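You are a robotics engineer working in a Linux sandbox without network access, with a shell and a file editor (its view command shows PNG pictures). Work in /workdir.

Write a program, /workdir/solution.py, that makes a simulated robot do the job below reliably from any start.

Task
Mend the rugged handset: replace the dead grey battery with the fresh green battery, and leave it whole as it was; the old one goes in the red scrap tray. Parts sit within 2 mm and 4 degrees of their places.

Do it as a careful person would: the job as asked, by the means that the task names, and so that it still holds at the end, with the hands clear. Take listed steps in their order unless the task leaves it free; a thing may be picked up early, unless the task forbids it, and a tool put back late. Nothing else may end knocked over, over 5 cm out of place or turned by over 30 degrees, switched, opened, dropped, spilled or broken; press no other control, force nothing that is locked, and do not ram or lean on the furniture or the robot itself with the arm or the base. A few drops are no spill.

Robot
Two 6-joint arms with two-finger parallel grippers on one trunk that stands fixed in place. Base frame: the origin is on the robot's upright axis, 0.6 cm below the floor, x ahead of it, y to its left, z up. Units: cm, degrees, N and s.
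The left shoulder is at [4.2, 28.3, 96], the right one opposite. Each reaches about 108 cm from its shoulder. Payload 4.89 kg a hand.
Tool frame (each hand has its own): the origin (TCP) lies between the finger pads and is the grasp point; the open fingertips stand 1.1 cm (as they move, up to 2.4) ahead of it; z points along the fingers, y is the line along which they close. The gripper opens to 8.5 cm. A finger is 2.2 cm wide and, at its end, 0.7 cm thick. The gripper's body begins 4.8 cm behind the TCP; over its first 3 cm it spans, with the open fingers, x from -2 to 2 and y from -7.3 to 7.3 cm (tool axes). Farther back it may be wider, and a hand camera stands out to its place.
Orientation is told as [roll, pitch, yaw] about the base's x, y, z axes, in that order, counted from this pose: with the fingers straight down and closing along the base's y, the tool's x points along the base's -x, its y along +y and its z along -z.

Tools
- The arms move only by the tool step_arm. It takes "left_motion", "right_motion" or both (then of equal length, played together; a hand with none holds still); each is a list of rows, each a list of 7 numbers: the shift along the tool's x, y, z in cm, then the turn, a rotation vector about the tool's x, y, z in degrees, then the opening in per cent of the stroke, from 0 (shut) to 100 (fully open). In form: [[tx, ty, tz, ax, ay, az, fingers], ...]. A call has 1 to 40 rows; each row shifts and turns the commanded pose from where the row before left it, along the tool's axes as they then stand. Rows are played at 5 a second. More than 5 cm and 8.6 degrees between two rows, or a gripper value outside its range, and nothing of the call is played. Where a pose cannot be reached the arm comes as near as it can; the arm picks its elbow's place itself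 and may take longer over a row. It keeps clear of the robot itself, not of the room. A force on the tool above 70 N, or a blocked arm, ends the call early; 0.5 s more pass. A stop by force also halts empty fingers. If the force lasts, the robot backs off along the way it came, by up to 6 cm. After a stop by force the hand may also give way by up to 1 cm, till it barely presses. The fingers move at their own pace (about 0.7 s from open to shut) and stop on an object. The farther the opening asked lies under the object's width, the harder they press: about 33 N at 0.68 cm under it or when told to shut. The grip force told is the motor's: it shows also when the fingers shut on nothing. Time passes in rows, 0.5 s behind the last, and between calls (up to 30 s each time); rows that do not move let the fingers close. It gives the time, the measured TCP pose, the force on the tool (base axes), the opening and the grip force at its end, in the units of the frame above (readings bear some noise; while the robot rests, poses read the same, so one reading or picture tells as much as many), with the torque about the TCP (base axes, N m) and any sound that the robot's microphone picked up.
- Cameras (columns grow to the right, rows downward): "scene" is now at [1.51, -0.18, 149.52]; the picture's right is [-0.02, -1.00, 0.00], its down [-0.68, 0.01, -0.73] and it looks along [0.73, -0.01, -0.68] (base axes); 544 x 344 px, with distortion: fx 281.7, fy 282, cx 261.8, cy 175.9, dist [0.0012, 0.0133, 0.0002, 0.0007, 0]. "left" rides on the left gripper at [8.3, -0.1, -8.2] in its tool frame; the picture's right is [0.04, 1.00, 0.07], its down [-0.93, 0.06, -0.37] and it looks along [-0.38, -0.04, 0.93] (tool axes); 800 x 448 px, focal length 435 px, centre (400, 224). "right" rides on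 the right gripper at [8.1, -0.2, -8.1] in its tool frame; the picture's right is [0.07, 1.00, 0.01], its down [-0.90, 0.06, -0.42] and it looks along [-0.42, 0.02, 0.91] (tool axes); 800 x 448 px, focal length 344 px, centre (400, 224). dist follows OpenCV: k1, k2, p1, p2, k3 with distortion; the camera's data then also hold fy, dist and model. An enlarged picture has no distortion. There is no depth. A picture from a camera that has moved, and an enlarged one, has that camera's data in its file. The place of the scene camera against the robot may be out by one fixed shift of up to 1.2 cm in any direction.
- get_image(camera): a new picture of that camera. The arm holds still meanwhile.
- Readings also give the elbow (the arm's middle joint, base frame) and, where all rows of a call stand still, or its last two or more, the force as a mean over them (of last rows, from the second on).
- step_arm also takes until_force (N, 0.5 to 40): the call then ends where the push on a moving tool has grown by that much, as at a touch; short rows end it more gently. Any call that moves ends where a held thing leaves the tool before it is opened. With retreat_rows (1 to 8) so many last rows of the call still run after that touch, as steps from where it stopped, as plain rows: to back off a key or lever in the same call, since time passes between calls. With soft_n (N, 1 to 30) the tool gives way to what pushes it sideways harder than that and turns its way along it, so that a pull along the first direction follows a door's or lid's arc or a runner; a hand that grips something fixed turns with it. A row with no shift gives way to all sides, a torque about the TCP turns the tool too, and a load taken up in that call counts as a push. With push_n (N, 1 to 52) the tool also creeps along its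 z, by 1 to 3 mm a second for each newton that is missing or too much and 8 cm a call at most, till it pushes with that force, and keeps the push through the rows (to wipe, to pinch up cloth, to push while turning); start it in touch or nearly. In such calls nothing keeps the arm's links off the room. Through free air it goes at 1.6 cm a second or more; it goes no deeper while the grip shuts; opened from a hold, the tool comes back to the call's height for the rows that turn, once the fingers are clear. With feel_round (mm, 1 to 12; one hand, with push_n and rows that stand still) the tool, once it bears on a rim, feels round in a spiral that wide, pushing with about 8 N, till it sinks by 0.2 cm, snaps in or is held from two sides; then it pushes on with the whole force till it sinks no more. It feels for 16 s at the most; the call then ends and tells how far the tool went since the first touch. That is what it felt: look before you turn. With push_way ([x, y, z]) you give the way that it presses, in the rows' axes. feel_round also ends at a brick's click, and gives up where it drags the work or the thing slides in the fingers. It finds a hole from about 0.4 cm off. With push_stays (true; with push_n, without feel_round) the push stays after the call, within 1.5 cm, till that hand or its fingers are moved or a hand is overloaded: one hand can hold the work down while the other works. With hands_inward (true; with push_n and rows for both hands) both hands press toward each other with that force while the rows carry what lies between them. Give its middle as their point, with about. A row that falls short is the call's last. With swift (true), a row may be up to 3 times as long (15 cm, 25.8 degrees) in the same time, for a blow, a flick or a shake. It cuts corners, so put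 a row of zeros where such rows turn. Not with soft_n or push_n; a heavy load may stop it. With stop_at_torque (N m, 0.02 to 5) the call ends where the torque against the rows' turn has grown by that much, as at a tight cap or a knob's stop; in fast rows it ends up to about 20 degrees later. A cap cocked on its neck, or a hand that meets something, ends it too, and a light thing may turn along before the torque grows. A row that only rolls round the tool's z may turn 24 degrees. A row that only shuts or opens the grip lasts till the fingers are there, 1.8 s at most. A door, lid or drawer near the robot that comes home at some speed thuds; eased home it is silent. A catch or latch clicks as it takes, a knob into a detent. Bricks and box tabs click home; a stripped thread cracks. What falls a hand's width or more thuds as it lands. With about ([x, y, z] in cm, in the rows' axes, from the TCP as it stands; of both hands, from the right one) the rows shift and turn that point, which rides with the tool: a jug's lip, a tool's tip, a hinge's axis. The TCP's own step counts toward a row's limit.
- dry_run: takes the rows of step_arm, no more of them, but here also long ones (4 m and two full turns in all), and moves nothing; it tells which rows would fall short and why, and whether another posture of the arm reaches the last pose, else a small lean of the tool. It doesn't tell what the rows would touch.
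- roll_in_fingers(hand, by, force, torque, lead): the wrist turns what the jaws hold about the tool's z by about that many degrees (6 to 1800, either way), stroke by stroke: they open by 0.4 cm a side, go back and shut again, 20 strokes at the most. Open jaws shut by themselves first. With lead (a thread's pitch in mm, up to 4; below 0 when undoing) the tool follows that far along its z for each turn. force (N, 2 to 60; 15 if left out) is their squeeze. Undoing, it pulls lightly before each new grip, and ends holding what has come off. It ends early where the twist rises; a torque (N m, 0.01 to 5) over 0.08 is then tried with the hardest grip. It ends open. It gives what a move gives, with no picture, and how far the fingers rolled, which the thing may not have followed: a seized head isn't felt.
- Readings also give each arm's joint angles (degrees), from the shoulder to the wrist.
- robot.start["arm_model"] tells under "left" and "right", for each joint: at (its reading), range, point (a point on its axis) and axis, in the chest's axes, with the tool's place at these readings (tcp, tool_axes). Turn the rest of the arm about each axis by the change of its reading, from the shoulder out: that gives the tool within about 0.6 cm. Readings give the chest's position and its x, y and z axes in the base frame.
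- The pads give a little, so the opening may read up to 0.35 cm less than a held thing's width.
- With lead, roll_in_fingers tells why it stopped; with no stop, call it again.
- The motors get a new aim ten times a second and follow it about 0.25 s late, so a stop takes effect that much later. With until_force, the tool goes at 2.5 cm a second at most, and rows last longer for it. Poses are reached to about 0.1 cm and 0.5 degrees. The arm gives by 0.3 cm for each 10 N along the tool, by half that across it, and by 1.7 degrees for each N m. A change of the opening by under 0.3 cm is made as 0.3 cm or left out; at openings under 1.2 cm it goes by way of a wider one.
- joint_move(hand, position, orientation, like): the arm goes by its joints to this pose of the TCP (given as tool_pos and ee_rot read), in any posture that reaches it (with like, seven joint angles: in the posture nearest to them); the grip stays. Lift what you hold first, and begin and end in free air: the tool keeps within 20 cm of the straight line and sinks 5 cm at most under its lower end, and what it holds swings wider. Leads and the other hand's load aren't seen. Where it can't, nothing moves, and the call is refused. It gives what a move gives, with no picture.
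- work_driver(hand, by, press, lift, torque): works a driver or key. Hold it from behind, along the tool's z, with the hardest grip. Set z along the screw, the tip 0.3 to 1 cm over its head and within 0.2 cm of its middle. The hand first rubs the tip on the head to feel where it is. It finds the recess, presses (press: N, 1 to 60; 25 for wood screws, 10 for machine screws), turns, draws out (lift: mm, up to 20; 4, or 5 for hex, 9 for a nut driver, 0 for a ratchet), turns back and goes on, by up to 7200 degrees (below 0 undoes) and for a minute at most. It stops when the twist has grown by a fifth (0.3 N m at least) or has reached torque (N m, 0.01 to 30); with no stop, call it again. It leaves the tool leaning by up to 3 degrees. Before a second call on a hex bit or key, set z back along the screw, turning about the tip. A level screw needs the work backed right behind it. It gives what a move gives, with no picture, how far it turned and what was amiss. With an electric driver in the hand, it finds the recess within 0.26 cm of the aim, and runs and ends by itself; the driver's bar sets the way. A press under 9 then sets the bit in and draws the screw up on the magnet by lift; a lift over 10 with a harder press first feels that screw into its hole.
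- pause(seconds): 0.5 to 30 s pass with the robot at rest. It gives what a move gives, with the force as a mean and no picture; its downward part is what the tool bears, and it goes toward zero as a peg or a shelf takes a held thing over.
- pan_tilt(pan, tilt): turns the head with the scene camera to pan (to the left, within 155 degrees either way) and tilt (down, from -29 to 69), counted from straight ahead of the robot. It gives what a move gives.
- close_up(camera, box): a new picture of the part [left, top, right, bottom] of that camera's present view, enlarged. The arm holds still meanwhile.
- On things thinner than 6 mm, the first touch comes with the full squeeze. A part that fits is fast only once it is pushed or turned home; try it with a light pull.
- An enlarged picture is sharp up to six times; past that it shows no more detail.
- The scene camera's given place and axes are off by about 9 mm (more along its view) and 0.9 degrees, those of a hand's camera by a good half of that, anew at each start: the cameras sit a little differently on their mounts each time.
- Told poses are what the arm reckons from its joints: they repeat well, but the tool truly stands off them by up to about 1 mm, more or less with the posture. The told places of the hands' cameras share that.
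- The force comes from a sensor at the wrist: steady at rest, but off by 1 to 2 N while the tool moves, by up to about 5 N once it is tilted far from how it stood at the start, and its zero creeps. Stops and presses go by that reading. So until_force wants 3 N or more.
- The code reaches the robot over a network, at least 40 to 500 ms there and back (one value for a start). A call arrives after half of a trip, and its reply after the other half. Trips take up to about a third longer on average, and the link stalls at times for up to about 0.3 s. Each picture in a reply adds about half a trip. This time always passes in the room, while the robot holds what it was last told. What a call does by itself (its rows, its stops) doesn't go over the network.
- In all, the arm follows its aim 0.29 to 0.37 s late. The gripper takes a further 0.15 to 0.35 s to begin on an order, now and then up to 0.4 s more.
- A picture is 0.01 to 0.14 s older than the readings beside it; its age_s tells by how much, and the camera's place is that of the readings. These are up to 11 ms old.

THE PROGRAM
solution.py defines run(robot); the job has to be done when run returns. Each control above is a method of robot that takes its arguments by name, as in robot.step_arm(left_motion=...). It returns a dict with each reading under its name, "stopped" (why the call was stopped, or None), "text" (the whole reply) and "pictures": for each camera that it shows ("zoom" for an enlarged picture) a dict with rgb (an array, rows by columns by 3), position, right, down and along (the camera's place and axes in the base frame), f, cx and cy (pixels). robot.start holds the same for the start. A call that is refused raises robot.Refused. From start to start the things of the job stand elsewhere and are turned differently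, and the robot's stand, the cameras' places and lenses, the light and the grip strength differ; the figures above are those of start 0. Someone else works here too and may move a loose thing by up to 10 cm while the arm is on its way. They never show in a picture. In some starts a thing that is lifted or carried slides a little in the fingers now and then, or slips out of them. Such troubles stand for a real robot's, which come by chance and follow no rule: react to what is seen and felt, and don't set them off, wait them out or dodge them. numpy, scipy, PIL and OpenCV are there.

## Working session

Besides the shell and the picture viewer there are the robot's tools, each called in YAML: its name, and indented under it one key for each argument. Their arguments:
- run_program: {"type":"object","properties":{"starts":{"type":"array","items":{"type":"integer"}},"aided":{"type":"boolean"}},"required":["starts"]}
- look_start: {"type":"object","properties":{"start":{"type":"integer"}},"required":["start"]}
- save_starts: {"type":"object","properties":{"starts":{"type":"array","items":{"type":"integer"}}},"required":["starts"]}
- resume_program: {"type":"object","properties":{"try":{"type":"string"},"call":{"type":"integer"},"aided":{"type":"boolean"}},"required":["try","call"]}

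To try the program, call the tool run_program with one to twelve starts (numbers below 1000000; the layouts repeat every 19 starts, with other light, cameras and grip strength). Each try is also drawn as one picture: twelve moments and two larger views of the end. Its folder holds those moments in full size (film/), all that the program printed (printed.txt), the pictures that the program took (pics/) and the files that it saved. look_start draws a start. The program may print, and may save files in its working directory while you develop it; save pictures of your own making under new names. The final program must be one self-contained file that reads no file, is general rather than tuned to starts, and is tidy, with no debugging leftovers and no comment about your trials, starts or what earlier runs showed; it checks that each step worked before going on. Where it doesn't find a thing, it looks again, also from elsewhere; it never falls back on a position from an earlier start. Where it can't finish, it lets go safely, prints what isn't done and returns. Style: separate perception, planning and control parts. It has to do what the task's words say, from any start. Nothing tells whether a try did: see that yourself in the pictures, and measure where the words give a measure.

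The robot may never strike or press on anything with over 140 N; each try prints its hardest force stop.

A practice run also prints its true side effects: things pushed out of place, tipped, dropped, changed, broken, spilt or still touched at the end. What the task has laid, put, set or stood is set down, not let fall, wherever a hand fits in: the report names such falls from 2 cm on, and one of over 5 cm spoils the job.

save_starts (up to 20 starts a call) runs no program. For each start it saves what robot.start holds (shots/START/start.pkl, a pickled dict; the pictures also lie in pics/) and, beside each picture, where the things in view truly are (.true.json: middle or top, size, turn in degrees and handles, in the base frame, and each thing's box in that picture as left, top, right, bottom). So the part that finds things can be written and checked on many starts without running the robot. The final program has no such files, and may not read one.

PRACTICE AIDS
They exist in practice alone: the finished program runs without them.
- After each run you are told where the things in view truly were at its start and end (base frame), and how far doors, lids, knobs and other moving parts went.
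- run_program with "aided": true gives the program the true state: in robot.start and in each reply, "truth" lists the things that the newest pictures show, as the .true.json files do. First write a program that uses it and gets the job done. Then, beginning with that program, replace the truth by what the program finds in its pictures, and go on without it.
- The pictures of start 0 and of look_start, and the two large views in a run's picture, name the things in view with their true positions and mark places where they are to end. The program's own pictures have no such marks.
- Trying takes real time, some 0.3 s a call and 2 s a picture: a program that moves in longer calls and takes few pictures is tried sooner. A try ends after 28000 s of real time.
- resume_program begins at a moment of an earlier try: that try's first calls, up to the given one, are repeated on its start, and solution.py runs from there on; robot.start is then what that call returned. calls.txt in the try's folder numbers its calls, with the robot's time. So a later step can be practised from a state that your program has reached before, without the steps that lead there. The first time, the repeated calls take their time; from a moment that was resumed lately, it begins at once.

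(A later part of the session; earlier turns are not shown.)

run_program:
  starts: [62,66,67,68]
  aided: true

```text
start 62: the program ran to its end; ended at 874 s after 387 calls; force stops 0; side effects: none; picture: runs/032_start62/film.png
truly, at the start (base frame, cm): fresh green battery middle [63.5, 18.7, 74.8], turned 125.0 degrees; yellow battery cover middle [64.8, 1.8, 78.3], turned -104.0 degrees; cell tray top [56.5, -17.8, 74.7], turned -93.0 degrees; blue plug middle [75.5, 36.0, 74.9], turned -98.0 degrees; blue lead middle [70.6, 43.5, 74.6]; red scrap tray middle [56.5, -17.8, 75.5], turned -93.0 degrees; white lead middle [69.9, 51.0, 74.5]; white plug middle [80.0, 44.8, 74.8], turned -80.0 degrees; blue plug middle [84.8, 39.4, 74.9], turned -83.0 degrees; white plug middle [78.1, 50.0, 74.8], turned -156.0 degrees
truly, at the end (base frame, cm): fresh green battery middle [65.1, 3.0, 78.2], turned -104.0 degrees; yellow battery cover middle [61.2, 4.9, 78.1], turned 166.0 degrees; dead grey battery middle [56.5, -18.0, 75.2], turned -93.0 degrees; cell tray top [56.5, -17.8, 74.7], turned -93.0 degrees
Stopped: too many setbacks. Not done: take the cover off; put the dead battery in the scrap tray; lay the fresh battery in the handset; put the cover back on.
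c180 c0 c29 c180 c0 c27 c25 [cover had to be push] c25 [cover had to be push] c26 [cover had to be push] c26 [cover had to be push] c26 [cover had to be push] c26 [cover had to be push] c26 [cover had to be push]

start 66: the program ran to its end; ended at 843 s after 415 calls; force stops 0; side effects: none; picture: runs/032_start66/film.png
truly, at the start (base frame, cm): fresh green battery middle [46.0, 15.9, 75.4], turned 161.0 degrees; yellow battery cover middle [56.2, -10.3, 78.7], turned -97.0 degrees; cell tray top [53.6, -29.3, 75.3], turned -78.0 degrees; blue plug middle [66.7, 24.5, 75.6], turned -97.0 degrees; blue plug middle [66.1, 26.0, 75.6], turned -98.0 degrees; blue lead middle [54.5, 23.5, 75.2]; red scrap tray middle [53.6, -29.3, 76.2], turned -78.0 degrees; white lead middle [61.9, 34.1, 75.2]; white plug middle [72.5, 34.7, 75.5], turned -64.0 degrees; leaflet middle [76.8, -7.9, 88.1], turned -90.0 degrees; white plug middle [70.7, 40.7, 75.5], turned -30.0 degrees
truly, at the end (base frame, cm): fresh green battery middle [56.3, -9.2, 78.5], turned -97.0 degrees; yellow battery cover middle [56.2, -10.3, 78.7], turned -97.0 degrees; dead grey battery middle [53.6, -29.2, 75.8], turned -78.0 degrees; cell tray top [53.6, -29.3, 75.3], turned -78.0 degrees
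Done:
c180 c180 c0 c25 c22 [cover had to be push] c26 [cover had to be push] c28 c180 c0 c25 c22 [cover had to be push] c20 [cover had to be push] c24 [cover had to be push] c0 [cover had to be push]

start 67: the program ran to its end; ended at 533 s after 268 calls; force stops 0; side effects: none; picture: runs/032_start67/film.png
truly, at the start (base frame, cm): fresh green battery middle [53.5, 26.1, 74.4], turned -59.0 degrees; yellow battery cover middle [58.3, -4.3, 77.6], turned -86.0 degrees; cell tray top [58.5, -25.3, 74.3], turned -71.0 degrees; blue plug middle [59.8, 28.2, 74.6], turned -116.0 degrees; blue plug middle [61.7, 36.6, 74.6], turned -86.0 degrees; red scrap tray middle [58.5, -25.3, 75.2], turned -71.0 degrees; white plug middle [61.6, 38.8, 74.5], turned -100.0 degrees; leaflet middle [79.4, 3.1, 88.3], turned -84.0 degrees; blue lead middle [48.8, 33.6, 74.2]; white lead middle [49.6, 40.1, 74.2]; white plug middle [55.2, 49.5, 74.5], turned -24.0 degrees
truly, at the end (base frame, cm): fresh green battery middle [58.3, -3.2, 77.5], turned -86.0 degrees; yellow battery cover middle [50.7, 1.0, 74.5], turned -85.0 degrees; dead grey battery middle [58.4, -25.3, 74.8], turned -71.0 degrees; cell tray top [58.5, -25.3, 74.3], turned -71.0 degrees
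Stopped: too many setbacks. Not done: put the cover back on.
c0 [fingers did not get ] [fingers did not get ] c0 [cover had to be push] [fingers did not get ] [fingers did not get ] c0 [cover had to be push] [fingers did not get ] [fingers did not get ] c0 [cover had to be push] [fingers did not get ] [fingers did not get ] c0 [cover had to be push] [fingers did not get ] [fingers did not get ] c0

start 68: the program ran to its end; ended at 805 s after 375 calls; force stops 0; side effects: none; picture: runs/032_start68/film.png
truly, at the start (base frame, cm): fresh green battery middle [76.3, 6.2, 75.4], turned 94.0 degrees; yellow battery cover middle [62.2, 6.0, 78.9], turned -131.0 degrees; cell tray top [49.6, -6.2, 75.3], turned -137.0 degrees; blue lead middle [77.2, 37.4, 75.1]; red scrap tray middle [49.6, -6.2, 76.2], turned -137.0 degrees; blue plug middle [85.4, 28.4, 75.6], turned -95.0 degrees; blue plug middle [87.5, 35.0, 75.6], turned 178.0 degrees; leaflet middle [88.1, -8.4, 89.0], turned -129.0 degrees; white lead middle [90.7, 43.8, 75.1]
truly, at the end (base frame, cm): fresh green battery middle [63.0, 7.0, 78.8], turned -131.0 degrees; yellow battery cover middle [62.2, 6.0, 78.9], turned -131.0 degrees; dead grey battery middle [49.5, -6.3, 75.8], turned -136.0 degrees; cell tray top [49.6, -6.2, 75.3], turned -137.0 degrees
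Done:
c180 c0 c30 c22 [cover had to be push] c27 [cover had to be push] c29 [cover had to be push] c0 [cover had to be push] c48 c0 [cover had to be push] c180 c0 c27 c22 [cover had to be push] c25
```

```bash
cd /workdir && ls && wc -l src/*.py && cat tools/brief.sh && tools/brief.sh runs/032_start67 | tail -120
```

```text
data
dev
pics
runs
shots
solution.py
src
start0
tmp
tools
  136 src/00_head.py
  149 src/10_parts.py
  392 src/20_perception.py
  113 src/21_survey.py
  318 src/30_planning.py
  377 src/40_control.py
  155 src/50_job.py
 1640 total
#!/bin/bash
# condensed log
grep -v -E "get_image|> confirm|< confirm True|< approach|< lower True" "$1/debug.txt" | sed -e 's/the force on the tool changed by as much.*/TOUCH/' -e 's/; the commanded pose.*//' -e 's/ cpu .*//' -e 's/ j7 [-0-9.]*//' | cut -c1-170
> refit_cover
> approach cover
  < choose_grasp Grasp(<[-3.16  0.    1.95] h180.0 t180.0> w5.36 3)
   #207 397.3 r 2  [58.13, -1.64, 87.36] [0.2, -0.1, 94.1] F [-0.2, 0.8, -0.3] w 6.44
   #208 403.4 r 26  [50.63, 1.24, 84.5] [-0.2, 0.0, -85.7] F [0.6, 0.6, -0.3] w 6.44
  fit <[50.77 -0.44 74.53] h-85.6 t0.2> support 0.97 of 1
  < choose_grasp Grasp(<[-3.16  0.    1.95] h180.0 t180.0> w5.36 3)
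   #210 405.6 r 5  [50.53, 2.64, 78.98] [0.2, 0.0, -85.6] F [-0.2, 0.2, 0.3] w 6.44
  fit <[50.76 -0.43 74.48] h-85.6 t0.1> support 0.96 of 1
> take cover Grasp(<[-3.16  0.    1.95] h180.0 t180.0> w5.36 3)
   #212 407.2 r 3 feel [50.56, 2.75, 77.89] [0.2, 0.0, -85.6] F [0.9, 0.8, 0.8] w 6.44
   #213 410.1 r 16 feel [50.53, 2.75, 76.88] [0.1, 0.0, -85.6] F [-0.1, 0.7, 0.0] w 6.44 stopped in row 11 (right hand): TOUCH
PRINT Setback: the fingers did not get down beside the cover
> recover
   #214 412.0 r 6  [50.64, 1.26, 84.8] [-0.2, -0.4, -85.6] F [-0.1, 1.2, -0.7] w 6.44
> survey
> remove_cover
> scrap_dead_battery
> fit_fresh_battery
> inspect fresh battery
   #215 413.6 r 2  [50.65, 1.27, 84.79] [-0.2, -0.4, -85.6] F [-0.1, 1.1, -0.9] w 8.52
   #216 419.8 r 26  [58.2, -1.61, 87.36] [-0.1, -0.2, 94.2] F [-0.3, 0.9, -0.9] w 8.52
  fit <[58.25 -3.14 77.35] h-86.0 t0.7> support 0.99 of 1
> refit_cover
> approach cover
  < plan_push (<[51.44 -9.2  76.76] h-175.6 t180.0>, <[50.39  4.46 76.76] h-175.6 t180.0>)
> push_clear cover <[51.44 -9.2  76.76] h-175.6 t180.0> <[50.39  4.46 76.76] h-175.6 t180.0>
   #218 423.2 r 2  [58.19, -1.61, 87.37] [-0.1, -0.2, 94.2] F [-0.4, 0.8, -1.1] w 0.0
   #219 427.1 r 15  [51.36, -9.27, 84.04] [0.1, 0.1, 4.5] F [0.1, 1.3, 0.3] w 0.0
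   #220 431.6 r 19 feel [51.47, -9.25, 76.82] [0.1, 0.1, 4.5] F [-0.9, 0.1, 0.7] w 0.0
   #221 433.3 r 28 feel [51.39, -7.78, 76.84] [0.1, 0.1, 4.5] F [-0.5, 0.7, -0.7] w 0.0 stopped in row 5 (right hand): TOUCH
          TRUE yellow battery cover [50.8, -0.3, 74.5] -86.0 0
   #222 435.2 r 6  [52.82, -7.61, 84.81] [-0.4, 0.0, 4.5] F [0.7, 1.1, -1.4] w 0.0
> search cover
   #223 437.3 r 2  [52.82, -7.61, 84.81] [-0.4, 0.0, 4.5] F [0.8, 1.0, -1.4] w 8.52
   #224 440.5 r 12  [49.77, -3.92, 93.95] [-0.2, -0.1, 73.9] F [0.5, 0.7, -0.4] w 8.52
   #226 444.0 r 12  [47.16, -0.72, 93.94] [0.1, 0.1, 4.1] F [0.7, 0.4, -0.4] w 8.52
   #228 447.5 r 12  [49.31, 2.9, 93.97] [0.3, -0.2, -65.7] F [0.4, 0.2, 0.4] w 8.52
  fit <[50.76 -0.34 74.51] h-85.6 t0.0> support 0.96 of 1
PRINT found c0
PRINT Setback: the cover had to be pushed clear
> recover
   #230 450.2 r 6  [49.87, 1.46, 102.02] [0.3, -0.2, -65.6] F [0.3, 0.4, -0.8] w 8.52
> survey
> remove_cover
> scrap_dead_battery
> fit_fresh_battery
> inspect fresh battery
   #231 455.8 r 23  [58.11, -1.64, 88.08] [0.3, -0.1, 93.6] F [0.3, 0.8, -0.3] w 8.52
  fit <[58.23 -3.19 77.33] h-86.0 t0.6> support 1.00 of 1
> refit_cover
> approach cover
  < choose_grasp Grasp(<[0.   0.   1.95] h0.0 t180.0> w5.36 3)
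   #233 457.8 r 2  [58.1, -1.64, 88.08] [0.3, -0.1, 93.5] F [0.2, 0.8, -0.3] w 6.32
   #234 459.8 r 6  [50.65, 1.13, 85.67] [0.0, -0.1, 94.6] F [0.0, -0.2, -0.4] w 6.32
  fit <[50.74 -0.31 74.47] h-85.5 t0.2> support 0.95 of 1
  < choose_grasp Grasp(<[0.   0.   1.95] h0.0 t180.0> w5.36 3)
   #236 462.2 r 6  [50.75, -0.31, 78.95] [0.1, -0.1, 94.6] F [0.7, 0.5, 0.3] w 6.32
  fit <[50.75 -0.35 74.48] h-85.5 t0.1> support 0.96 of 1
> take cover Grasp(<[0.   0.   1.95] h0.0 t180.0> w5.36 3)
   #238 463.8 r 3 feel [50.77, -0.4, 77.87] [0.1, -0.1, 94.6] F [0.7, -0.4, 0.0] w 6.32
   #239 466.4 r 16 feel [50.75, -0.36, 76.91] [0.0, 0.3, 94.6] F [0.4, 0.2, -0.3] w 6.32 stopped in row 10 (right hand): TOUCH
PRINT Setback: the fingers did not get down beside the cover
> recover
   #240 468.3 r 6  [50.6, 1.14, 84.92] [-0.2, 0.3, 94.5] F [1.1, 0.3, -0.8] w 6.32
> survey
> remove_cover
> scrap_dead_battery
> fit_fresh_battery
> inspect fresh battery
   #241 470.0 r 2  [50.61, 1.13, 84.91] [-0.2, 0.3, 94.5] F [1.0, 0.4, -0.6] w 8.52
   #242 472.0 r 6  [58.17, -1.78, 87.37] [-0.1, -0.3, 94.1] F [-0.4, 0.8, -0.9] w 8.52
  fit <[58.25 -3.19 77.34] h-86.0 t0.6> support 0.99 of 1
> refit_cover
> approach cover
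  < choose_grasp Grasp(<[-3.16  0.    1.95] h180.0 t180.0> w5.36 3)
   #244 474.0 r 2  [58.15, -1.76, 87.38] [-0.1, -0.3, 94.1] F [-0.3, 1.0, -1.0] w 6.32
   #245 480.2 r 26  [50.62, 1.37, 84.47] [-0.1, -0.4, -85.6] F [0.7, 0.1, -0.8] w 6.32
  fit <[50.75 -0.32 74.5 ] h-85.5 t0.2> support 0.97 of 1
  < choose_grasp Grasp(<[-3.16  0.    1.95] h180.0 t180.0> w5.36 3)
   #247 482.5 r 5  [50.44, 2.85, 79.0] [-0.1, 0.1, -85.5] F [0.2, 0.5, -0.3] w 6.32
  fit <[50.75 -0.33 74.47] h-85.5 t0.1> support 0.96 of 1
> take cover Grasp(<[-3.16  0.    1.95] h180.0 t180.0> w5.36 3)
   #249 484.1 r 3 feel [50.55, 2.77, 77.78] [-0.1, 0.1, -85.5] F [0.3, 1.0, -0.8] w 6.32
   #250 486.7 r 15 feel [50.54, 2.79, 76.88] [0.5, 0.1, -85.5] F [0.4, 0.5, 0.9] w 6.32 stopped in row 10 (right hand): TOUCH
PRINT Setback: the fingers did not get down beside the cover
> recover
   #251 488.6 r 6  [50.63, 1.27, 84.88] [0.4, 0.1, -85.5] F [-0.1, 0.5, -1.2] w 6.32
> survey
> remove_cover
> scrap_dead_battery
> fit_fresh_battery
> inspect fresh battery
   #252 490.6 r 2  [50.63, 1.28, 84.88] [0.4, 0.1, -85.5] F [0.1, 0.2, -1.2] w 8.52
   #253 496.8 r 26  [58.12, -1.76, 87.37] [0.2, -0.1, 93.7] F [-0.4, 0.6, -0.3] w 8.52
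  fit <[58.24 -3.18 77.36] h-86.0 t0.7> support 0.99 of 1
> refit_cover
> approach cover
  < plan_push (<[51.44 -9.11 76.76] h-175.5 t180.0>, <[50.37  4.55 76.76] h-175.5 t180.0>)
> push_clear cover <[51.44 -9.11 76.76] h-175.5 t180.0> <[50.37  4.55 76.76] h-175.5 t180.0>
   #255 500.2 r 2  [58.12, -1.76, 87.38] [0.2, -0.1, 93.6] F [-0.5, 0.6, -0.6] w 0.0
   #256 504.1 r 15  [51.46, -9.09, 84.1] [-0.2, -0.2, 4.6] F [0.9, 0.9, -0.4] w 0.0
   #257 508.6 r 19 feel [51.48, -9.06, 76.71] [-0.1, 0.0, 4.5] F [0.2, 0.9, -0.1] w 0.0
   #258 510.6 r 28 feel [51.28, -6.79, 76.82] [0.0, 0.0, 4.5] F [-0.5, 1.5, 2.5] w 0.0 stopped in row 7 (right hand): TOUCH
          TRUE yellow battery cover [50.7, 0.4, 76.7] -86.0 20
   #259 512.5 r 6  [52.8, -6.7, 84.69] [0.0, 0.0, 4.5] F [0.6, 0.9, -0.2] w 0.0
          TRUE yellow battery cover [50.7, 1.0, 74.5] -85.0 0
> search cover
   #260 514.5 r 2  [52.8, -6.69, 84.72] [-0.1, 0.0, 4.5] F [0.5, 0.8, -0.5] w 8.48
   #261 517.7 r 12  [49.82, -3.78, 93.97] [0.0, 0.0, 73.8] F [1.0, 0.9, -0.6] w 8.48
   #263 521.2 r 12  [47.15, -0.6, 94.0] [0.2, 0.1, 4.4] F [-0.2, 0.3, -0.6] w 8.48
   #265 524.6 r 12  [49.29, 2.96, 93.98] [-0.2, 0.1, -65.9] F [-0.4, -0.2, 0.2] w 8.48
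  fit <[50.69  0.96 74.52] h-85.5 t0.1> support 0.96 of 1
PRINT found c0
PRINT Setback: the cover had to be pushed clear
PRINT Stopped: too many setbacks. Not done: put the cover back on.
> leave
   #267 528.0 r 9  [49.17, 2.92, 115.98] [-0.1, 0.1, -65.8] F [0.1, 0.4, -0.7] w 8.48
   #268 532.9 r 21  [29.84, -46.09, 138.04] [-0.1, 0.1, -0.2] F [0.7, 1.3, -0.1] w 8.48
PRINT calls 268 time 532.9
```

```bash
cd /workdir && cat src/00_head.py src/10_parts.py src/30_planning.py
```

```text
"""Replace the battery of a rugged handset that is clamped in a vice.

The cover is pulled off and laid on the mat, the dead battery is set down in the
scrap tray, the fresh one is laid in the bay, and the cover is snapped on again.

Lengths are in cm, angles in degrees and forces in N. A pose is a 4 x 4 matrix, in
the base frame unless its name says otherwise. A part's frame lies in its middle,
with x toward its window or contacts and z out of its printed face.
"""
from collections import namedtuple
from contextlib import suppress
from functools import partial
from itertools import product

import cv2
import numpy as np
from numpy.lib.stride_tricks import sliding_window_view
from scipy.ndimage import gaussian_filter1d, maximum_filter1d
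from scipy.spatial.transform import Rotation


class Setback(Exception):
    """A step went wrong in a way that a new look and a new try may mend."""


class Stuck(Exception):
    """The job cannot be finished."""


# ======================================================================================
# Geometry
# ======================================================================================

UP = np.array([0.0, 0.0, 1.0])
# Turns a part over; also leads from a part's frame to that of a tool above it.
FLIP = np.diag([1.0, -1.0, -1.0, 1.0])


def rigid(rotation=np.eye(3), place=(0.0, 0.0, 0.0)):
    pose = np.eye(4)
    pose[:3, :3], pose[:3, 3] = rotation, place
    return pose


def shift(x=0.0, y=0.0, z=0.0):
    return rigid(place=(x, y, z))


def spin(vector):
    """The rotation matrix of a rotation vector."""
    return cv2.Rodrigues(np.radians(np.asarray(vector, float)))[0]


def spin_vector(rotation):
    return Rotation.from_matrix(rotation[:3, :3]).as_rotvec(degrees=True)


def level(place, heading=0.0):
    """A pose with z up and x toward the heading."""
    return rigid(spin(UP * heading), place)


def nudged(pose, step):
    """The pose after a step (shift, then rotation vector) along its own axes."""
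    return pose @ rigid(spin(step[3:6]), step[:3])


def raised(pose, height):
    return shift(z=height) @ pose


def turned(pose, vector):
    """The pose turned about its own origin by a rotation vector in base axes."""
    return rigid(spin(vector) @ pose[:3, :3], pose[:3, 3])


def inverse(pose):
    back = pose[:3, :3].T
    return rigid(back, -back @ pose[:3, 3])


def mapped(pose, points):
    return np.asarray(points, float) @ pose[:3, :3].T + pose[:3, 3]


def unit(vectors):
    return vectors / (np.linalg.norm(vectors, axis=-1, keepdims=True) + 1e-12)


def wrapped(angle):
    return (angle + 180.0) % 360.0 - 180.0


def heading_of(pose):
    return np.degrees(np.arctan2(pose[1, 0], pose[0, 0]))


def angle_between(a, b):
    return np.degrees(np.arctan2(np.linalg.norm(np.cross(a, b)), np.dot(a, b)))


def swing(a, b):
    """The shortest rotation vector that turns direction a into b."""
    return unit(np.cross(a, b)) * angle_between(a, b)


def tilt_of(pose):
    return angle_between(pose[:3, 2], UP)


def laid_flat(pose):
    """The pose with its most upright axis made vertical."""
    axis = pose[:3, np.abs(pose[2, :3]).argmax()]
    return turned(pose, swing(axis * np.sign(axis[2]), UP))


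def distance(a, b):
    return np.linalg.norm(a[:3, 3] - b[:3, 3])


def near(a, b, length, angle):
    return distance(a, b) <= length and np.linalg.norm(spin_vector(inverse(a) @ b)) <= angle


class Box(namedtuple("Box", "pose size")):
    def points(self):
        """A lattice that fills the box, corners included."""
        ticks = [np.linspace(-side / 2, side / 2, int(side / 1.5) + 2) for side in self.size]
        return mapped(self.pose, list(product(*ticks)))

    def distances(self, points):
        """Signed distances of points from the box; below zero inside it."""
        over = np.abs(mapped(inverse(self.pose), points)) - np.asarray(self.size) / 2
        return np.linalg.norm(np.maximum(over, 0), axis=-1) + np.minimum(over.max(axis=-1), 0)


# ======================================================================================
# The parts, at their nominal size
# ======================================================================================

Mark = namedtuple("Mark", "outline colour crisp")
Edges = namedtuple("Edges", "points tangents outward contrast weight")


def oblong(x0, x1, y0, y1, radius=0.0):
    """The outline of a rectangle with rounded corners, anticlockwise."""
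    centres = [(x1 - radius, y1 - radius), (x0 + radius, y1 - radius),
               (x0 + radius, y0 + radius), (x1 - radius, y0 + radius)]
    arc = np.linspace(0, np.pi / 2, 7 if radius else 1)
    return np.array([(x + radius * np.cos(a), y + radius * np.sin(a))
                     for k, (x, y) in enumerate(centres) for a in arc + k * np.pi / 2])


def disc(x, y, radius):
    return oblong(x - radius, x + radius, y - radius, y + radius, radius)


def walk(outline, spacing):
    """Evenly spaced points of an outline, clear of its corners, and their tangents."""
    loop = np.vstack([outline, outline[:1]])
    run = np.r_[0, np.cumsum(np.linalg.norm(np.diff(loop, axis=0), axis=1) + 1e-9)]
    stations = np.arange(spacing / 2, run[-1], spacing)
    before, points, after = (
        np.column_stack([np.interp((stations + d) % run[-1], run, side) for side in loop.T])
        for d in (-0.05, 0.0, 0.05))
    smooth = np.linalg.norm(after - before, axis=1) > 0.0975
    return points[smooth], unit(after - before)[smooth]


class Part:
    """A slab with rounded corners, with marks on its top face and a plain underside.
    `greenness` is the range of green's share in its colour, under any light."""

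    def __init__(self, name, size, corner, colour, greenness, marks, scale):
        self.name, self.greenness = name, greenness
        self.size = np.array(size) * scale
        self.length, self.width, self.height = self.size
        self.colour = np.array(colour, float)
        self.marks = [m._replace(outline=np.float32(m.outline) * scale) for m in marks]
        self.outline = oblong(-self.length / 2, self.length / 2,
                              -self.width / 2, self.width / 2, corner * scale)
        self.rim = self._edges(*walk(self.outline, self.length / 36), (0, 0, 0), 0.6)
        self.corners = self._corner_edges()
        self.print = Edges(*map(np.concatenate, zip(
            *(self._mark_edges(mark) for mark in self.marks if mark.crisp))))

    def box(self, pose):
        return Box(pose, self.size)

    def colour_at(self, point):
        for mark in reversed(self.marks):
            if cv2.pointPolygonTest(np.float32(mark.outline), tuple(point), False) >= 0:
                return mark.colour
        return self.colour

    def _edges(self, points, tangents, contrast, weight):
        count = len(points)
        tangents = np.c_[tangents, np.zeros(count)]
        return Edges(np.c_[points, np.full(count, self.height / 2)], tangents,
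                     np.cross(tangents, UP), np.broadcast_to(contrast, (count, 3)),
                     np.full(count, weight))

    def _corner_edges(self):
        heights = np.linspace(-0.3, 0.3, 5) * self.height
        points = np.array([(*corner, z) for corner, z in product(self.outline[3::7], heights)])
        return Edges(points, np.tile(UP, (20, 1)), unit(np.sign(points) * (1, 1, 0)),
                     np.zeros((20, 3)), np.full(20, 0.6))

    def _mark_edges(self, mark):
        points, tangents = walk(mark.outline, self.length / 55)
        outward = tangents[:, ::-1] * (1, -1)
        inside, outside = (np.array([self.colour_at(p) for p in points + d * outward], float)
                           for d in (-0.03, 0.03))
        shown = (inside == mark.colour).all(axis=1) & (inside != outside).any(axis=1)
        shown &= (np.abs(points) < self.size[:2] / 2 - 0.05).all(axis=1)
        return self._edges(points[shown], tangents[shown], unit(outside - inside)[shown], 1.0)

    def wireframe(self):
        """Points on the twelve edges of its box, their tangents, and the normals of their faces."""
        rows = []
        for axis, count in enumerate((6, 4, 1)):
            along, first, second = np.roll(np.eye(3), -axis, axis=0)
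            for share, a, b in product((np.arange(count) + 0.5) / count - 0.5, (-1, 1), (-1, 1)):
                point = (share * along + (a * first + b * second) / 2) * self.size
                rows.append((point, along, a * first, b * second))
        return np.array(rows).transpose(1, 0, 2)

    def drawing(self, density):
        """The top face at so many pixels a cm; columns run along x and rows along y."""
        fine = 8
        shape = 2 * np.round((self.size[:2] / 2 - 0.15) * density - 0.5).astype(int) + 1
        canvas = np.full((shape[1] * fine, shape[0] * fine, 3), self.colour, np.float32)
        for mark in self.marks:
            pixels = (mark.outline * density + shape / 2) * fine - 0.5
            cv2.fillPoly(canvas, [np.round(pixels).astype(np.int32)], mark.colour)
        small = cv2.resize(canvas, tuple(shape), interpolation=cv2.INTER_AREA)
        return cv2.GaussianBlur(small, (0, 0), 0.6)


def make_cover(scale):
    dark = (45, 45, 45)
    marks = [Mark(oblong(x - 0.14, x + 0.14, -2.0, 2.0, 0.13), dark, True)
             for x in np.linspace(-5.2, -0.4, 7)]
    marks.append(Mark(oblong(3.72, 5.49, -0.88, 0.88), dark, True))
    return Part("cover", (13.2, 5.6, 1.2), 1.1, (205, 155, 35), (0.32, 0.52), marks, scale)


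def make_battery(name, body, greenness, ink, blemishes, scale):
    def lettering(share, *bounds):
        return Mark(oblong(*bounds), tuple(np.add(body, share * np.subtract(ink, body))), False)

    marks = [lettering(0.65, -1.95, 0.71, 0.77, 1.45), lettering(0.4, -2.55, 1.32, 0.08, 0.33),
             lettering(0.25, -1.97, 0.74, -0.47, -0.27), *blemishes,
             Mark([(1.4, 0.5), (1.4, -0.5), (2.2, 0.0)], ink, True),
             Mark(oblong(2.36, 2.92, -1.9, 1.9), (40, 40, 42), True)]
    marks += [Mark(oblong(2.59, 3.0, y - 0.13, y + 0.13), (165, 130, 55), True)
              for y in (0.6, 1.0, 1.4)]
    return Part(name, (6.0, 4.0, 0.95), 0.2, body, greenness, marks, scale)


def make_fresh_battery(scale):
    return make_battery("fresh battery", (50, 140, 70), (0.368, 1.0), (220, 220, 220), [], scale)


def make_dead_battery(scale):
    stain = (150, 105, 55)
    blemishes = [Mark(disc(-1.1, -0.9, 0.8), stain, True), Mark(disc(-1.8, -0.4, 0.6), stain, True),
                 Mark(oblong(-0.64, 1.22, -1.63, -0.75), (165, 75, 70), False)]
    return make_battery("dead battery", (140, 140, 140), (0.28, 0.376), (45, 45, 45),
                        blemishes, scale)


# In the frame of the fitted cover: the middle of the battery, the height of the mat, and the
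# vice with the open handset as blocks (x from, x to, half width, top).
BAY_MIDDLE = (-1.2, 0.0, -0.125)
MAT_LEVEL = -3.8
VICE_BLOCKS = [(-10.2, 10.2, 4.2, -2.8), (-8.4, 8.4, 2.4, -0.8), (8.4, 11.6, 0.8, -0.8),
               (-6.6, 6.6, 2.8, -0.6), (3.8, 5.4, 0.8, 0.6), (-6.3, -3.0, 2.5, -0.3),
               (0.5, 6.3, 2.5, -0.3)]

COVER_AREA = 85.0       # of yellow that the cover shows from above, in square cm
BACKDROP_LEAN = 28.0    # of the leaflet, back from the vertical
TRAY_SIZE, TRAY_WALL = np.array([9.6, 12.5, 2.5]), 0.35


# ======================================================================================
# Planning
# ======================================================================================

STROKE = 8.5
FINGER_PLAY = 1.0     # how much wider than a part the fingers open
TIP_GAP = 0.1         # how far above a part's foot the gripping fingertips end
HEADROOM = 1.2        # kept between all that moves and all that it passes
MAX_LEAN = 58.0       # of the tool from the vertical

# `hold` is the part's pose in the tool's frame, and `top` the part's own direction that is up
# when it is set down. The grades say how that leaves it. A part too slender to stand on edge is
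# set down tipping, so that it comes to lie print up. Only a square grasp suits the handset.
Grasp = namedtuple("Grasp", "hold width top grade")
PRINT_DOWN, ON_EDGE, TIPPING, PRINT_UP, SQUARE = range(5)
Posture = namedtuple("Posture", "stretch roll link")


def tip_reach(opening):
    """How far the fingertips stand ahead of the TCP."""
    return np.interp(opening, (0.0, 2.0, 3.5, 4.5, 5.5, 6.5, 7.5, 8.5),
                     (2.40, 2.43, 2.31, 2.18, 2.00, 1.77, 1.48, 1.10))


def hand_points(opening):
    """Points on the fingers, the gripper's body and the camera, in the tool's frame."""
    profile = [(0, 0), (0.4, 0), (0.8, 0), (0.8, 0.9), (0.9, 1.8), (1.6, 2.6), (2.5, 4.0),
               (3.1, 5.5), (3.1, 7.0)]
    fingers = [(x, side * (opening / 2 + out), tip_reach(opening) - back)
               for x, side, (out, back) in product((-1.2, 0, 1.2), (-1, 1), profile)]
    return np.array([*fingers, *product((-2, 2), (-7.3, 7.3), (-5.5, -9)),
                     *product((-4.5, 4.5), (-4.5, 0, 4.5), (-8, -16)),
                     *product((6, 10.5), (-2.3, 0, 2.3), (-7, -11))])


def likeness(a, b):
    """How much two tool poses have in common: the fingertips' places, and the wrist's."""
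    tips = shift(z=tip_reach(STROKE / 2))
    same_tips = distance(a @ tips, b @ tips) < 1.2 and abs(a[:3, 1] @ b[:3, 1]) > 0.9
    return same_tips + 0.5 * near(a, b, 7, 10)


def backed_off(tool, length):
    """The tool drawn back so that its camera still looks at what was between the fingers."""
    return tool @ shift(-min(0.2 * length, 1.5), 0, -length)


def viewpoint(place, heading, height):
    """The pose of a tool, `height` over a place, whose camera looks at it."""
    return level(place, heading) @ shift(0.42 * height - 4.8, 0, height) @ FLIP


class Reach:
    """What one arm can do with its elbow up."""

    WRIST_TO_TCP, WRIST_LINK, SIDESTEP = 24.2, 10.0, 13.4
    MAX_STRETCH, MAX_ROLL = 80.5, 168.0

    def __init__(self, start, side):
        self.shoulder = np.add(start["chest position"], start["arm_model"][side]["point"][0])
        self.sidestep = self.SIDESTEP * np.sign(self.shoulder[1])

    def posture(self, tool):
        """The span of upper arm and forearm, the last joint's angle, and the wrist link's way."""
        wrist = mapped(tool, (0, 0, -self.WRIST_TO_TCP)) - self.shoulder
        radius = max(np.hypot(*wrist[:2]), 14)
        bearing = np.arctan2(wrist[1], wrist[0]) + np.arcsin(self.sidestep / radius)
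        sideways = np.array([-np.sin(bearing), np.cos(bearing), 0])
        link = unit(np.cross(tool[:3, 2], sideways))
        return Posture(np.linalg.norm(wrist + self.sidestep * sideways - self.WRIST_LINK * link),
                       np.degrees(np.arctan2(-link @ tool[:3, 1], -link @ tool[:3, 0])), link)

    def wrist_points(self, tool):
        """Points on the housings of the wrist's joints."""
        ball = 6.5 * unit(np.array(list(product((-1, 0, 1), repeat=3))))
        outer = mapped(tool, (0, 0, -self.WRIST_TO_TCP))
        inner = outer - self.WRIST_LINK * self.posture(tool).link
        return np.concatenate([outer + ball, inner + ball])

    def covers(self, tool):
        """Whether the arm can work at that pose, and look at it from farther back."""
        postures = self.posture(tool), self.posture(backed_off(tool, 8))
        return all(p.stretch < self.MAX_STRETCH and abs(p.roll) < self.MAX_ROLL for p in postures)

    def outward(self, pose):
        return unit((pose[:3, 3] - self.shoulder) * (1, 1, 0))

    def drawn_in(self, tool):
        """The pose moved toward the shoulder until the arm is long enough for it."""
        for _ in range(60):
            if self.posture(tool).stretch < self.MAX_STRETCH:
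                break
            tool = shift(*-self.outward(tool)) @ tool
        return tool

    def blend(self, start, goal):
        """Poses along a straight way that turn in the direction that the wrist allows."""
        roll = UP * (self.posture(start).roll - self.posture(goal).roll)
        rest = spin_vector(start[:3, :3].T @ goal[:3, :3] @ spin(-roll))
        count = int(max(distance(start, goal) / 3, np.linalg.norm(roll + rest) / 8)) + 2
        places = np.linspace(start[:3, 3], goal[:3, 3], count)
        return [rigid(start[:3, :3] @ spin(rest * share) @ spin(roll * share), place)
                for share, place in zip(np.linspace(0, 1, count), places)]

    def strain(self, bench):
        """How ill the arm suits the work on this bench."""
        tools = [raised(pose, 2) @ FLIP for pose in bench.places.values()]
        missed = [not self.covers(tool) for tool in tools]
        if bench.tray is not None:
            tools.append(bench.tray @ FLIP)
        awkwardness = max(abs(self.posture(tool).stretch - 50) for tool in tools)
        return 100 * missed[0] + 20 * sum(missed) + awkwardness


class Bench:
    """What is known of the things on the bench, and the ways and places that are free."""

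    def __init__(self, overview, home, scale):
        self.home = home
        self.cover, self.dead, self.fresh = (
            make(scale) for make in (make_cover, make_dead_battery, make_fresh_battery))
        self.vice = [Box(home @ shift(scale * (x0 + x1) / 2, 0, scale * (top + MAT_LEVEL) / 2),
                         scale * np.array([x1 - x0, 2 * half, top - MAT_LEVEL]))
                     for x0, x1, half, top in VICE_BLOCKS]
        facing_robot = home[:2, 1] @ home[:2, 3] < 0
        self.mat = Mat(overview, home @ level((0, 0, MAT_LEVEL * scale), 180 * facing_robot))
        self.backdrop = self.mat.backdrop()
        self.front = heading_of(self.mat.plane) - 90
        self.tray = locate_tray(overview, self.mat.height)
        self.bay = home @ shift(*np.multiply(BAY_MIDDLE, scale))
        self.places = {self.cover: home, self.dead: self.bay}
        on_mat = raised(self.mat.plane, self.fresh.height / 2)
        (score, pose), = match_print(overview, self.fresh, on_mat, 42)
        if score > 0.7:
            self.places[self.fresh] = pose
        self.blocked_spots, self.failed_grips = [], []

    def tray_boxes(self):
        """The tray's floor and its four walls."""
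        if self.tray is None:
            return []
        faces = np.array([(0, 0, -1), (1, 0, 0), (-1, 0, 0), (0, 1, 0), (0, -1, 0)])
        return [Box(self.tray @ shift(*face * (TRAY_SIZE - TRAY_WALL) / 2),
                    np.where(face, TRAY_WALL, TRAY_SIZE)) for face in faces]

    def in_tray(self, part):
        hollow = Box(self.tray, TRAY_SIZE + (0, 0, 0.4))
        return hollow.distances(part.box(self.places[part]).points()).max() < 0

    def things(self, but=None):
        parts = [part.box(pose) for part, pose in self.places.items() if part is not but]
        return self.vice + self.tray_boxes() + parts

    def clearance(self, points, but=None):
        """The least distance of each set of points from all that stands on the bench."""
        boxes = self.things(but) + self.backdrop
        return np.min([box.distances(points).min(axis=-1) for box in boxes], axis=0)

    def bears(self, part, pose, slack=0.7):
        """Whether a part could rest so: squarely on the mat, or propped by another thing."""
        points = part.box(pose).points()
        height = points[:, 2].min() - self.mat.height
        gap = min(box.distances(points).min() for box in self.things(part))
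        square = height < slack and near(pose, laid_flat(pose), 1, 12)
        return min(height, gap) > -slack and (square or gap < slack)

    def route(self, poses, body, load=None):
        """The poses raised just enough for the body's points to pass over everything."""
        lifts = np.arange(0, 10, 0.25)
        heights = []
        for pose in poses:
            points = mapped(pose, body) + lifts[:, None, None] * UP
            free = self.clearance(points, load) > HEADROOM
            free &= points[..., 2].min(axis=1) > self.mat.height + HEADROOM + 0.5
            heights.append(pose[2, 3] + lifts[free].min(initial=lifts[-1]))
        return [raised(pose, height - pose[2, 3])
                for pose, height in zip(poses, maximum_filter1d(heights, 3))]


def grasp_options(part):
    """Ways to take a part by two of its edges, from either face: [(cost, grasp), ...]."""
    options = []
    slender = part.length > 8 * part.height
    leans = (0, 15, -15, 28, -28, -40, -52)
    for flip, turn, lean, offset, depth in product(
            (0, 180), (0, 90, 180, 270), leans, (0, 0.25, -0.25), (1, 0.65)):
        length, width = part.size[1::-1] if turn % 180 else part.size[:2]
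        if width + FINGER_PLAY > STROKE:
            continue
        face = rigid(spin((flip, 0, 0)) @ spin(UP * turn))
        drop = part.height * depth - TIP_GAP - 1.1 * abs(np.sin(np.radians(lean)))
        tips = nudged(face, (offset * length, 0, part.height / 2 - drop, 0, lean, 0))
        hold = inverse(tips @ FLIP @ shift(z=-tip_reach(width)))
        cost = (turn % 180) / 30 + (turn > 0) + abs(lean) / 6 + 8 * abs(offset) + 15 * (1 - depth)
        if not flip:
            top, grade = UP, PRINT_UP if cost else SQUARE
        elif lean < -45 and not slender:
            top, grade = -face[:3, 0], ON_EDGE
        elif lean < -45 and offset < 0:
            top, grade = unit(0.3 * UP - face[:3, 0]), TIPPING
        else:
            top, grade = -UP, PRINT_DOWN
        options.append((cost, Grasp(hold, width, top, grade)))
    return options


def room_for(bench, reach, part, pose, grasp):
    """How far the open hand and the wrist stay from other things, on their way to a part."""
    tool = pose @ inverse(grasp.hold)
    if tilt_of(tool @ FLIP) > MAX_LEAN or not reach.covers(tool):
        return -np.inf
    hand = hand_points(grasp.width + FINGER_PLAY)
    points = np.concatenate([reach.wrist_points(tool), reach.wrist_points(backed_off(tool, 8)),
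                             *(mapped(tool @ shift(z=-back), hand) for back in (0.1, 1.3, 2.5))])
    room, over_mat = bench.clearance(points, part), points[:, 2].min() - bench.mat.height
    return room if over_mat > 0 else min(room, over_mat)


def plan_grasp(bench, reach, part, pose, favourite=None):
    """The plainest grasp that has room, or None. Parts for the handset must get their print up."""
    def merit(option):
        cost, grasp = option
        tool = pose @ inverse(grasp.hold)
        cost += 8 * sum(likeness(tool, other) for other in bench.failed_grips) ** 2
        if part is not bench.dead:
            cost += 25 * (grasp.grade < PRINT_UP) + 25 * (grasp.grade == PRINT_DOWN)
        if favourite and near(grasp.hold, favourite.hold, 0.01, 1):
            cost -= 4
        return cost + max(tilt_of(tool @ FLIP) - 40, 0) / 3

    best, least = None, np.inf
    for option in sorted(grasp_options(part), key=merit):
        if merit(option) >= least:
            break
        room = room_for(bench, reach, part, pose, option[1])
        cost = merit(option) + (20 - 80 * room if room < 0 else 0)
        if cost < least:
            best, least = option[1], cost
    return best


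def plan_push(bench, reach, part):
    """Where the shut fingers start and end to push a hemmed-in part onto the bare mat, or None."""
    pose, hand = bench.places[part], hand_points(0)
    body = part.box(pose).points()
    footprint = body * (1, 1, 0) + UP * bench.mat.height
    downhill = pose[:3, 2] * np.sign(pose[2, 2]) * (1, 1, 0)
    middle, shares = footprint.mean(axis=0) + 0.7 * downhill, np.linspace(0, 1, 8)[:, None, None]
    ways = [unit(sign * frame[:3, axis] * (1, 1, 0))
            for frame, axis, sign in product((pose, bench.home), (0, 1), (1, -1))]
    pushes = []
    for way, length, height, turn in product(ways, range(3, 21, 3), (0.4, 1.5), (90, -90)):
        behind = ((footprint - middle) @ way).min() - 2.5
        start = level(middle + behind * way + (height + tip_reach(0)) * UP,
                      np.degrees(np.arctan2(way[1], way[0])) + turn) @ FLIP
        stroke = (length + 1.7) * way
        end = shift(*stroke) @ start
        if (reach.covers(start) and reach.covers(end)
                and bench.mat.margin([middle + length * way]) > 1
                and bench.clearance(mapped(start, hand) + shares * stroke, part).min() > 0):
            rubbing = np.minimum(bench.clearance(body + shares * length * way, part), 0).sum()
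            room = np.minimum(bench.clearance(footprint[:, None] + length * way, part), 2).mean()
            pushes.append((5 * room + rubbing - length / 10 - height, start, end))
    return max(pushes, key=lambda push: push[0])[1:] if pushes else None


def standing(part, grasp, now, height):
    """The pose in which a held part would rest on a level surface under it."""
    pose = turned(now, swing(now[:3, :3] @ grasp.top, UP))
    return raised(pose, height - part.box(pose).points()[:, 2].min())


def tipped_over(part, pose):
    """Where a part that is let go on its end comes to lie on its underside."""
    foot = mapped(pose, (-np.sign(pose[2, 0]) * part.length / 2, 0, -part.height / 2))
    return shift(*foot) @ rigid(spin(swing(pose[:3, 2], UP))) @ shift(*-foot) @ pose


def plan_spot(bench, reach, part, grasp, now):
    """A pose on the bare mat for a held part, from which it can be taken with a better grasp."""
    rest = standing(part, grasp, now, bench.mat.height)
    align = heading_of(bench.home) - heading_of(rest @ inverse(grasp.hold))
    lane = np.linspace(bench.places[bench.fresh][:3, 3], bench.home[:3, 3], 12)

    def cost(option):
        place, turn = option
        in_lane = part is not bench.fresh and np.linalg.norm(lane - place, axis=1).min() < 10
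        return (np.linalg.norm(place - now[:3, 3]) + 0.3 * np.linalg.norm(place - bench.home[:3, 3])
                + abs(wrapped(align + turn)) / 8 + 8 * in_lane + 2 * max(32 - place[0], 0))

    options = sorted(product(bench.mat.bare_places(), range(0, 360, 45)), key=cost)
    for room, (place, turn) in product((2.5, 0.8), options):
        spot = turned(rigid(rest[:3, :3], (*place[:2], rest[2, 3])), UP * (align + turn))
        final = tipped_over(part, spot) if grasp.grade == TIPPING else spot
        body = part.box(final).points()
        if (bench.mat.margin(body) > room
                and all(distance(spot, other) > part.width for other in bench.blocked_spots)
                and bench.clearance(body, part) > room
                and room_for(bench, reach, part, spot, grasp) > room):
            regrasp = plan_grasp(bench, reach, part, final)
            if regrasp and (part is bench.dead or regrasp.grade > min(grasp.grade, PRINT_UP)):
                return spot
    raise Stuck(f"there is no free place for the {part.name}")


def plan_tray_spot(bench, reach, part, grasp, now):
    """A pose on the tray's floor for a held part; it leans only where the arm is too short."""
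    flat = turned(now, swing(now[:3, 2] * np.sign(-grasp.hold[2, 2]), UP))
    align = wrapped(2 * (heading_of(bench.tray) - heading_of(flat @ inverse(grasp.hold)))) / 2
    for lean, turn in product(range(0, 48, 4), (0, 180, 90, -90)):
        spot = turned(rigid(flat[:3, :3], bench.tray[:3, 3]), UP * (align + turn))
        spot = turned(spot, np.cross(reach.outward(spot), UP) * lean)
        spot = raised(spot, bench.mat.height + TRAY_WALL - part.box(spot).points()[:, 2].min())
        if room_for(bench, reach, part, raised(spot, 0.3 + lean / 50), grasp) > 0:
            return spot
    raise Setback(f"the {part.name} cannot be laid in the scrap tray as it is held")
```

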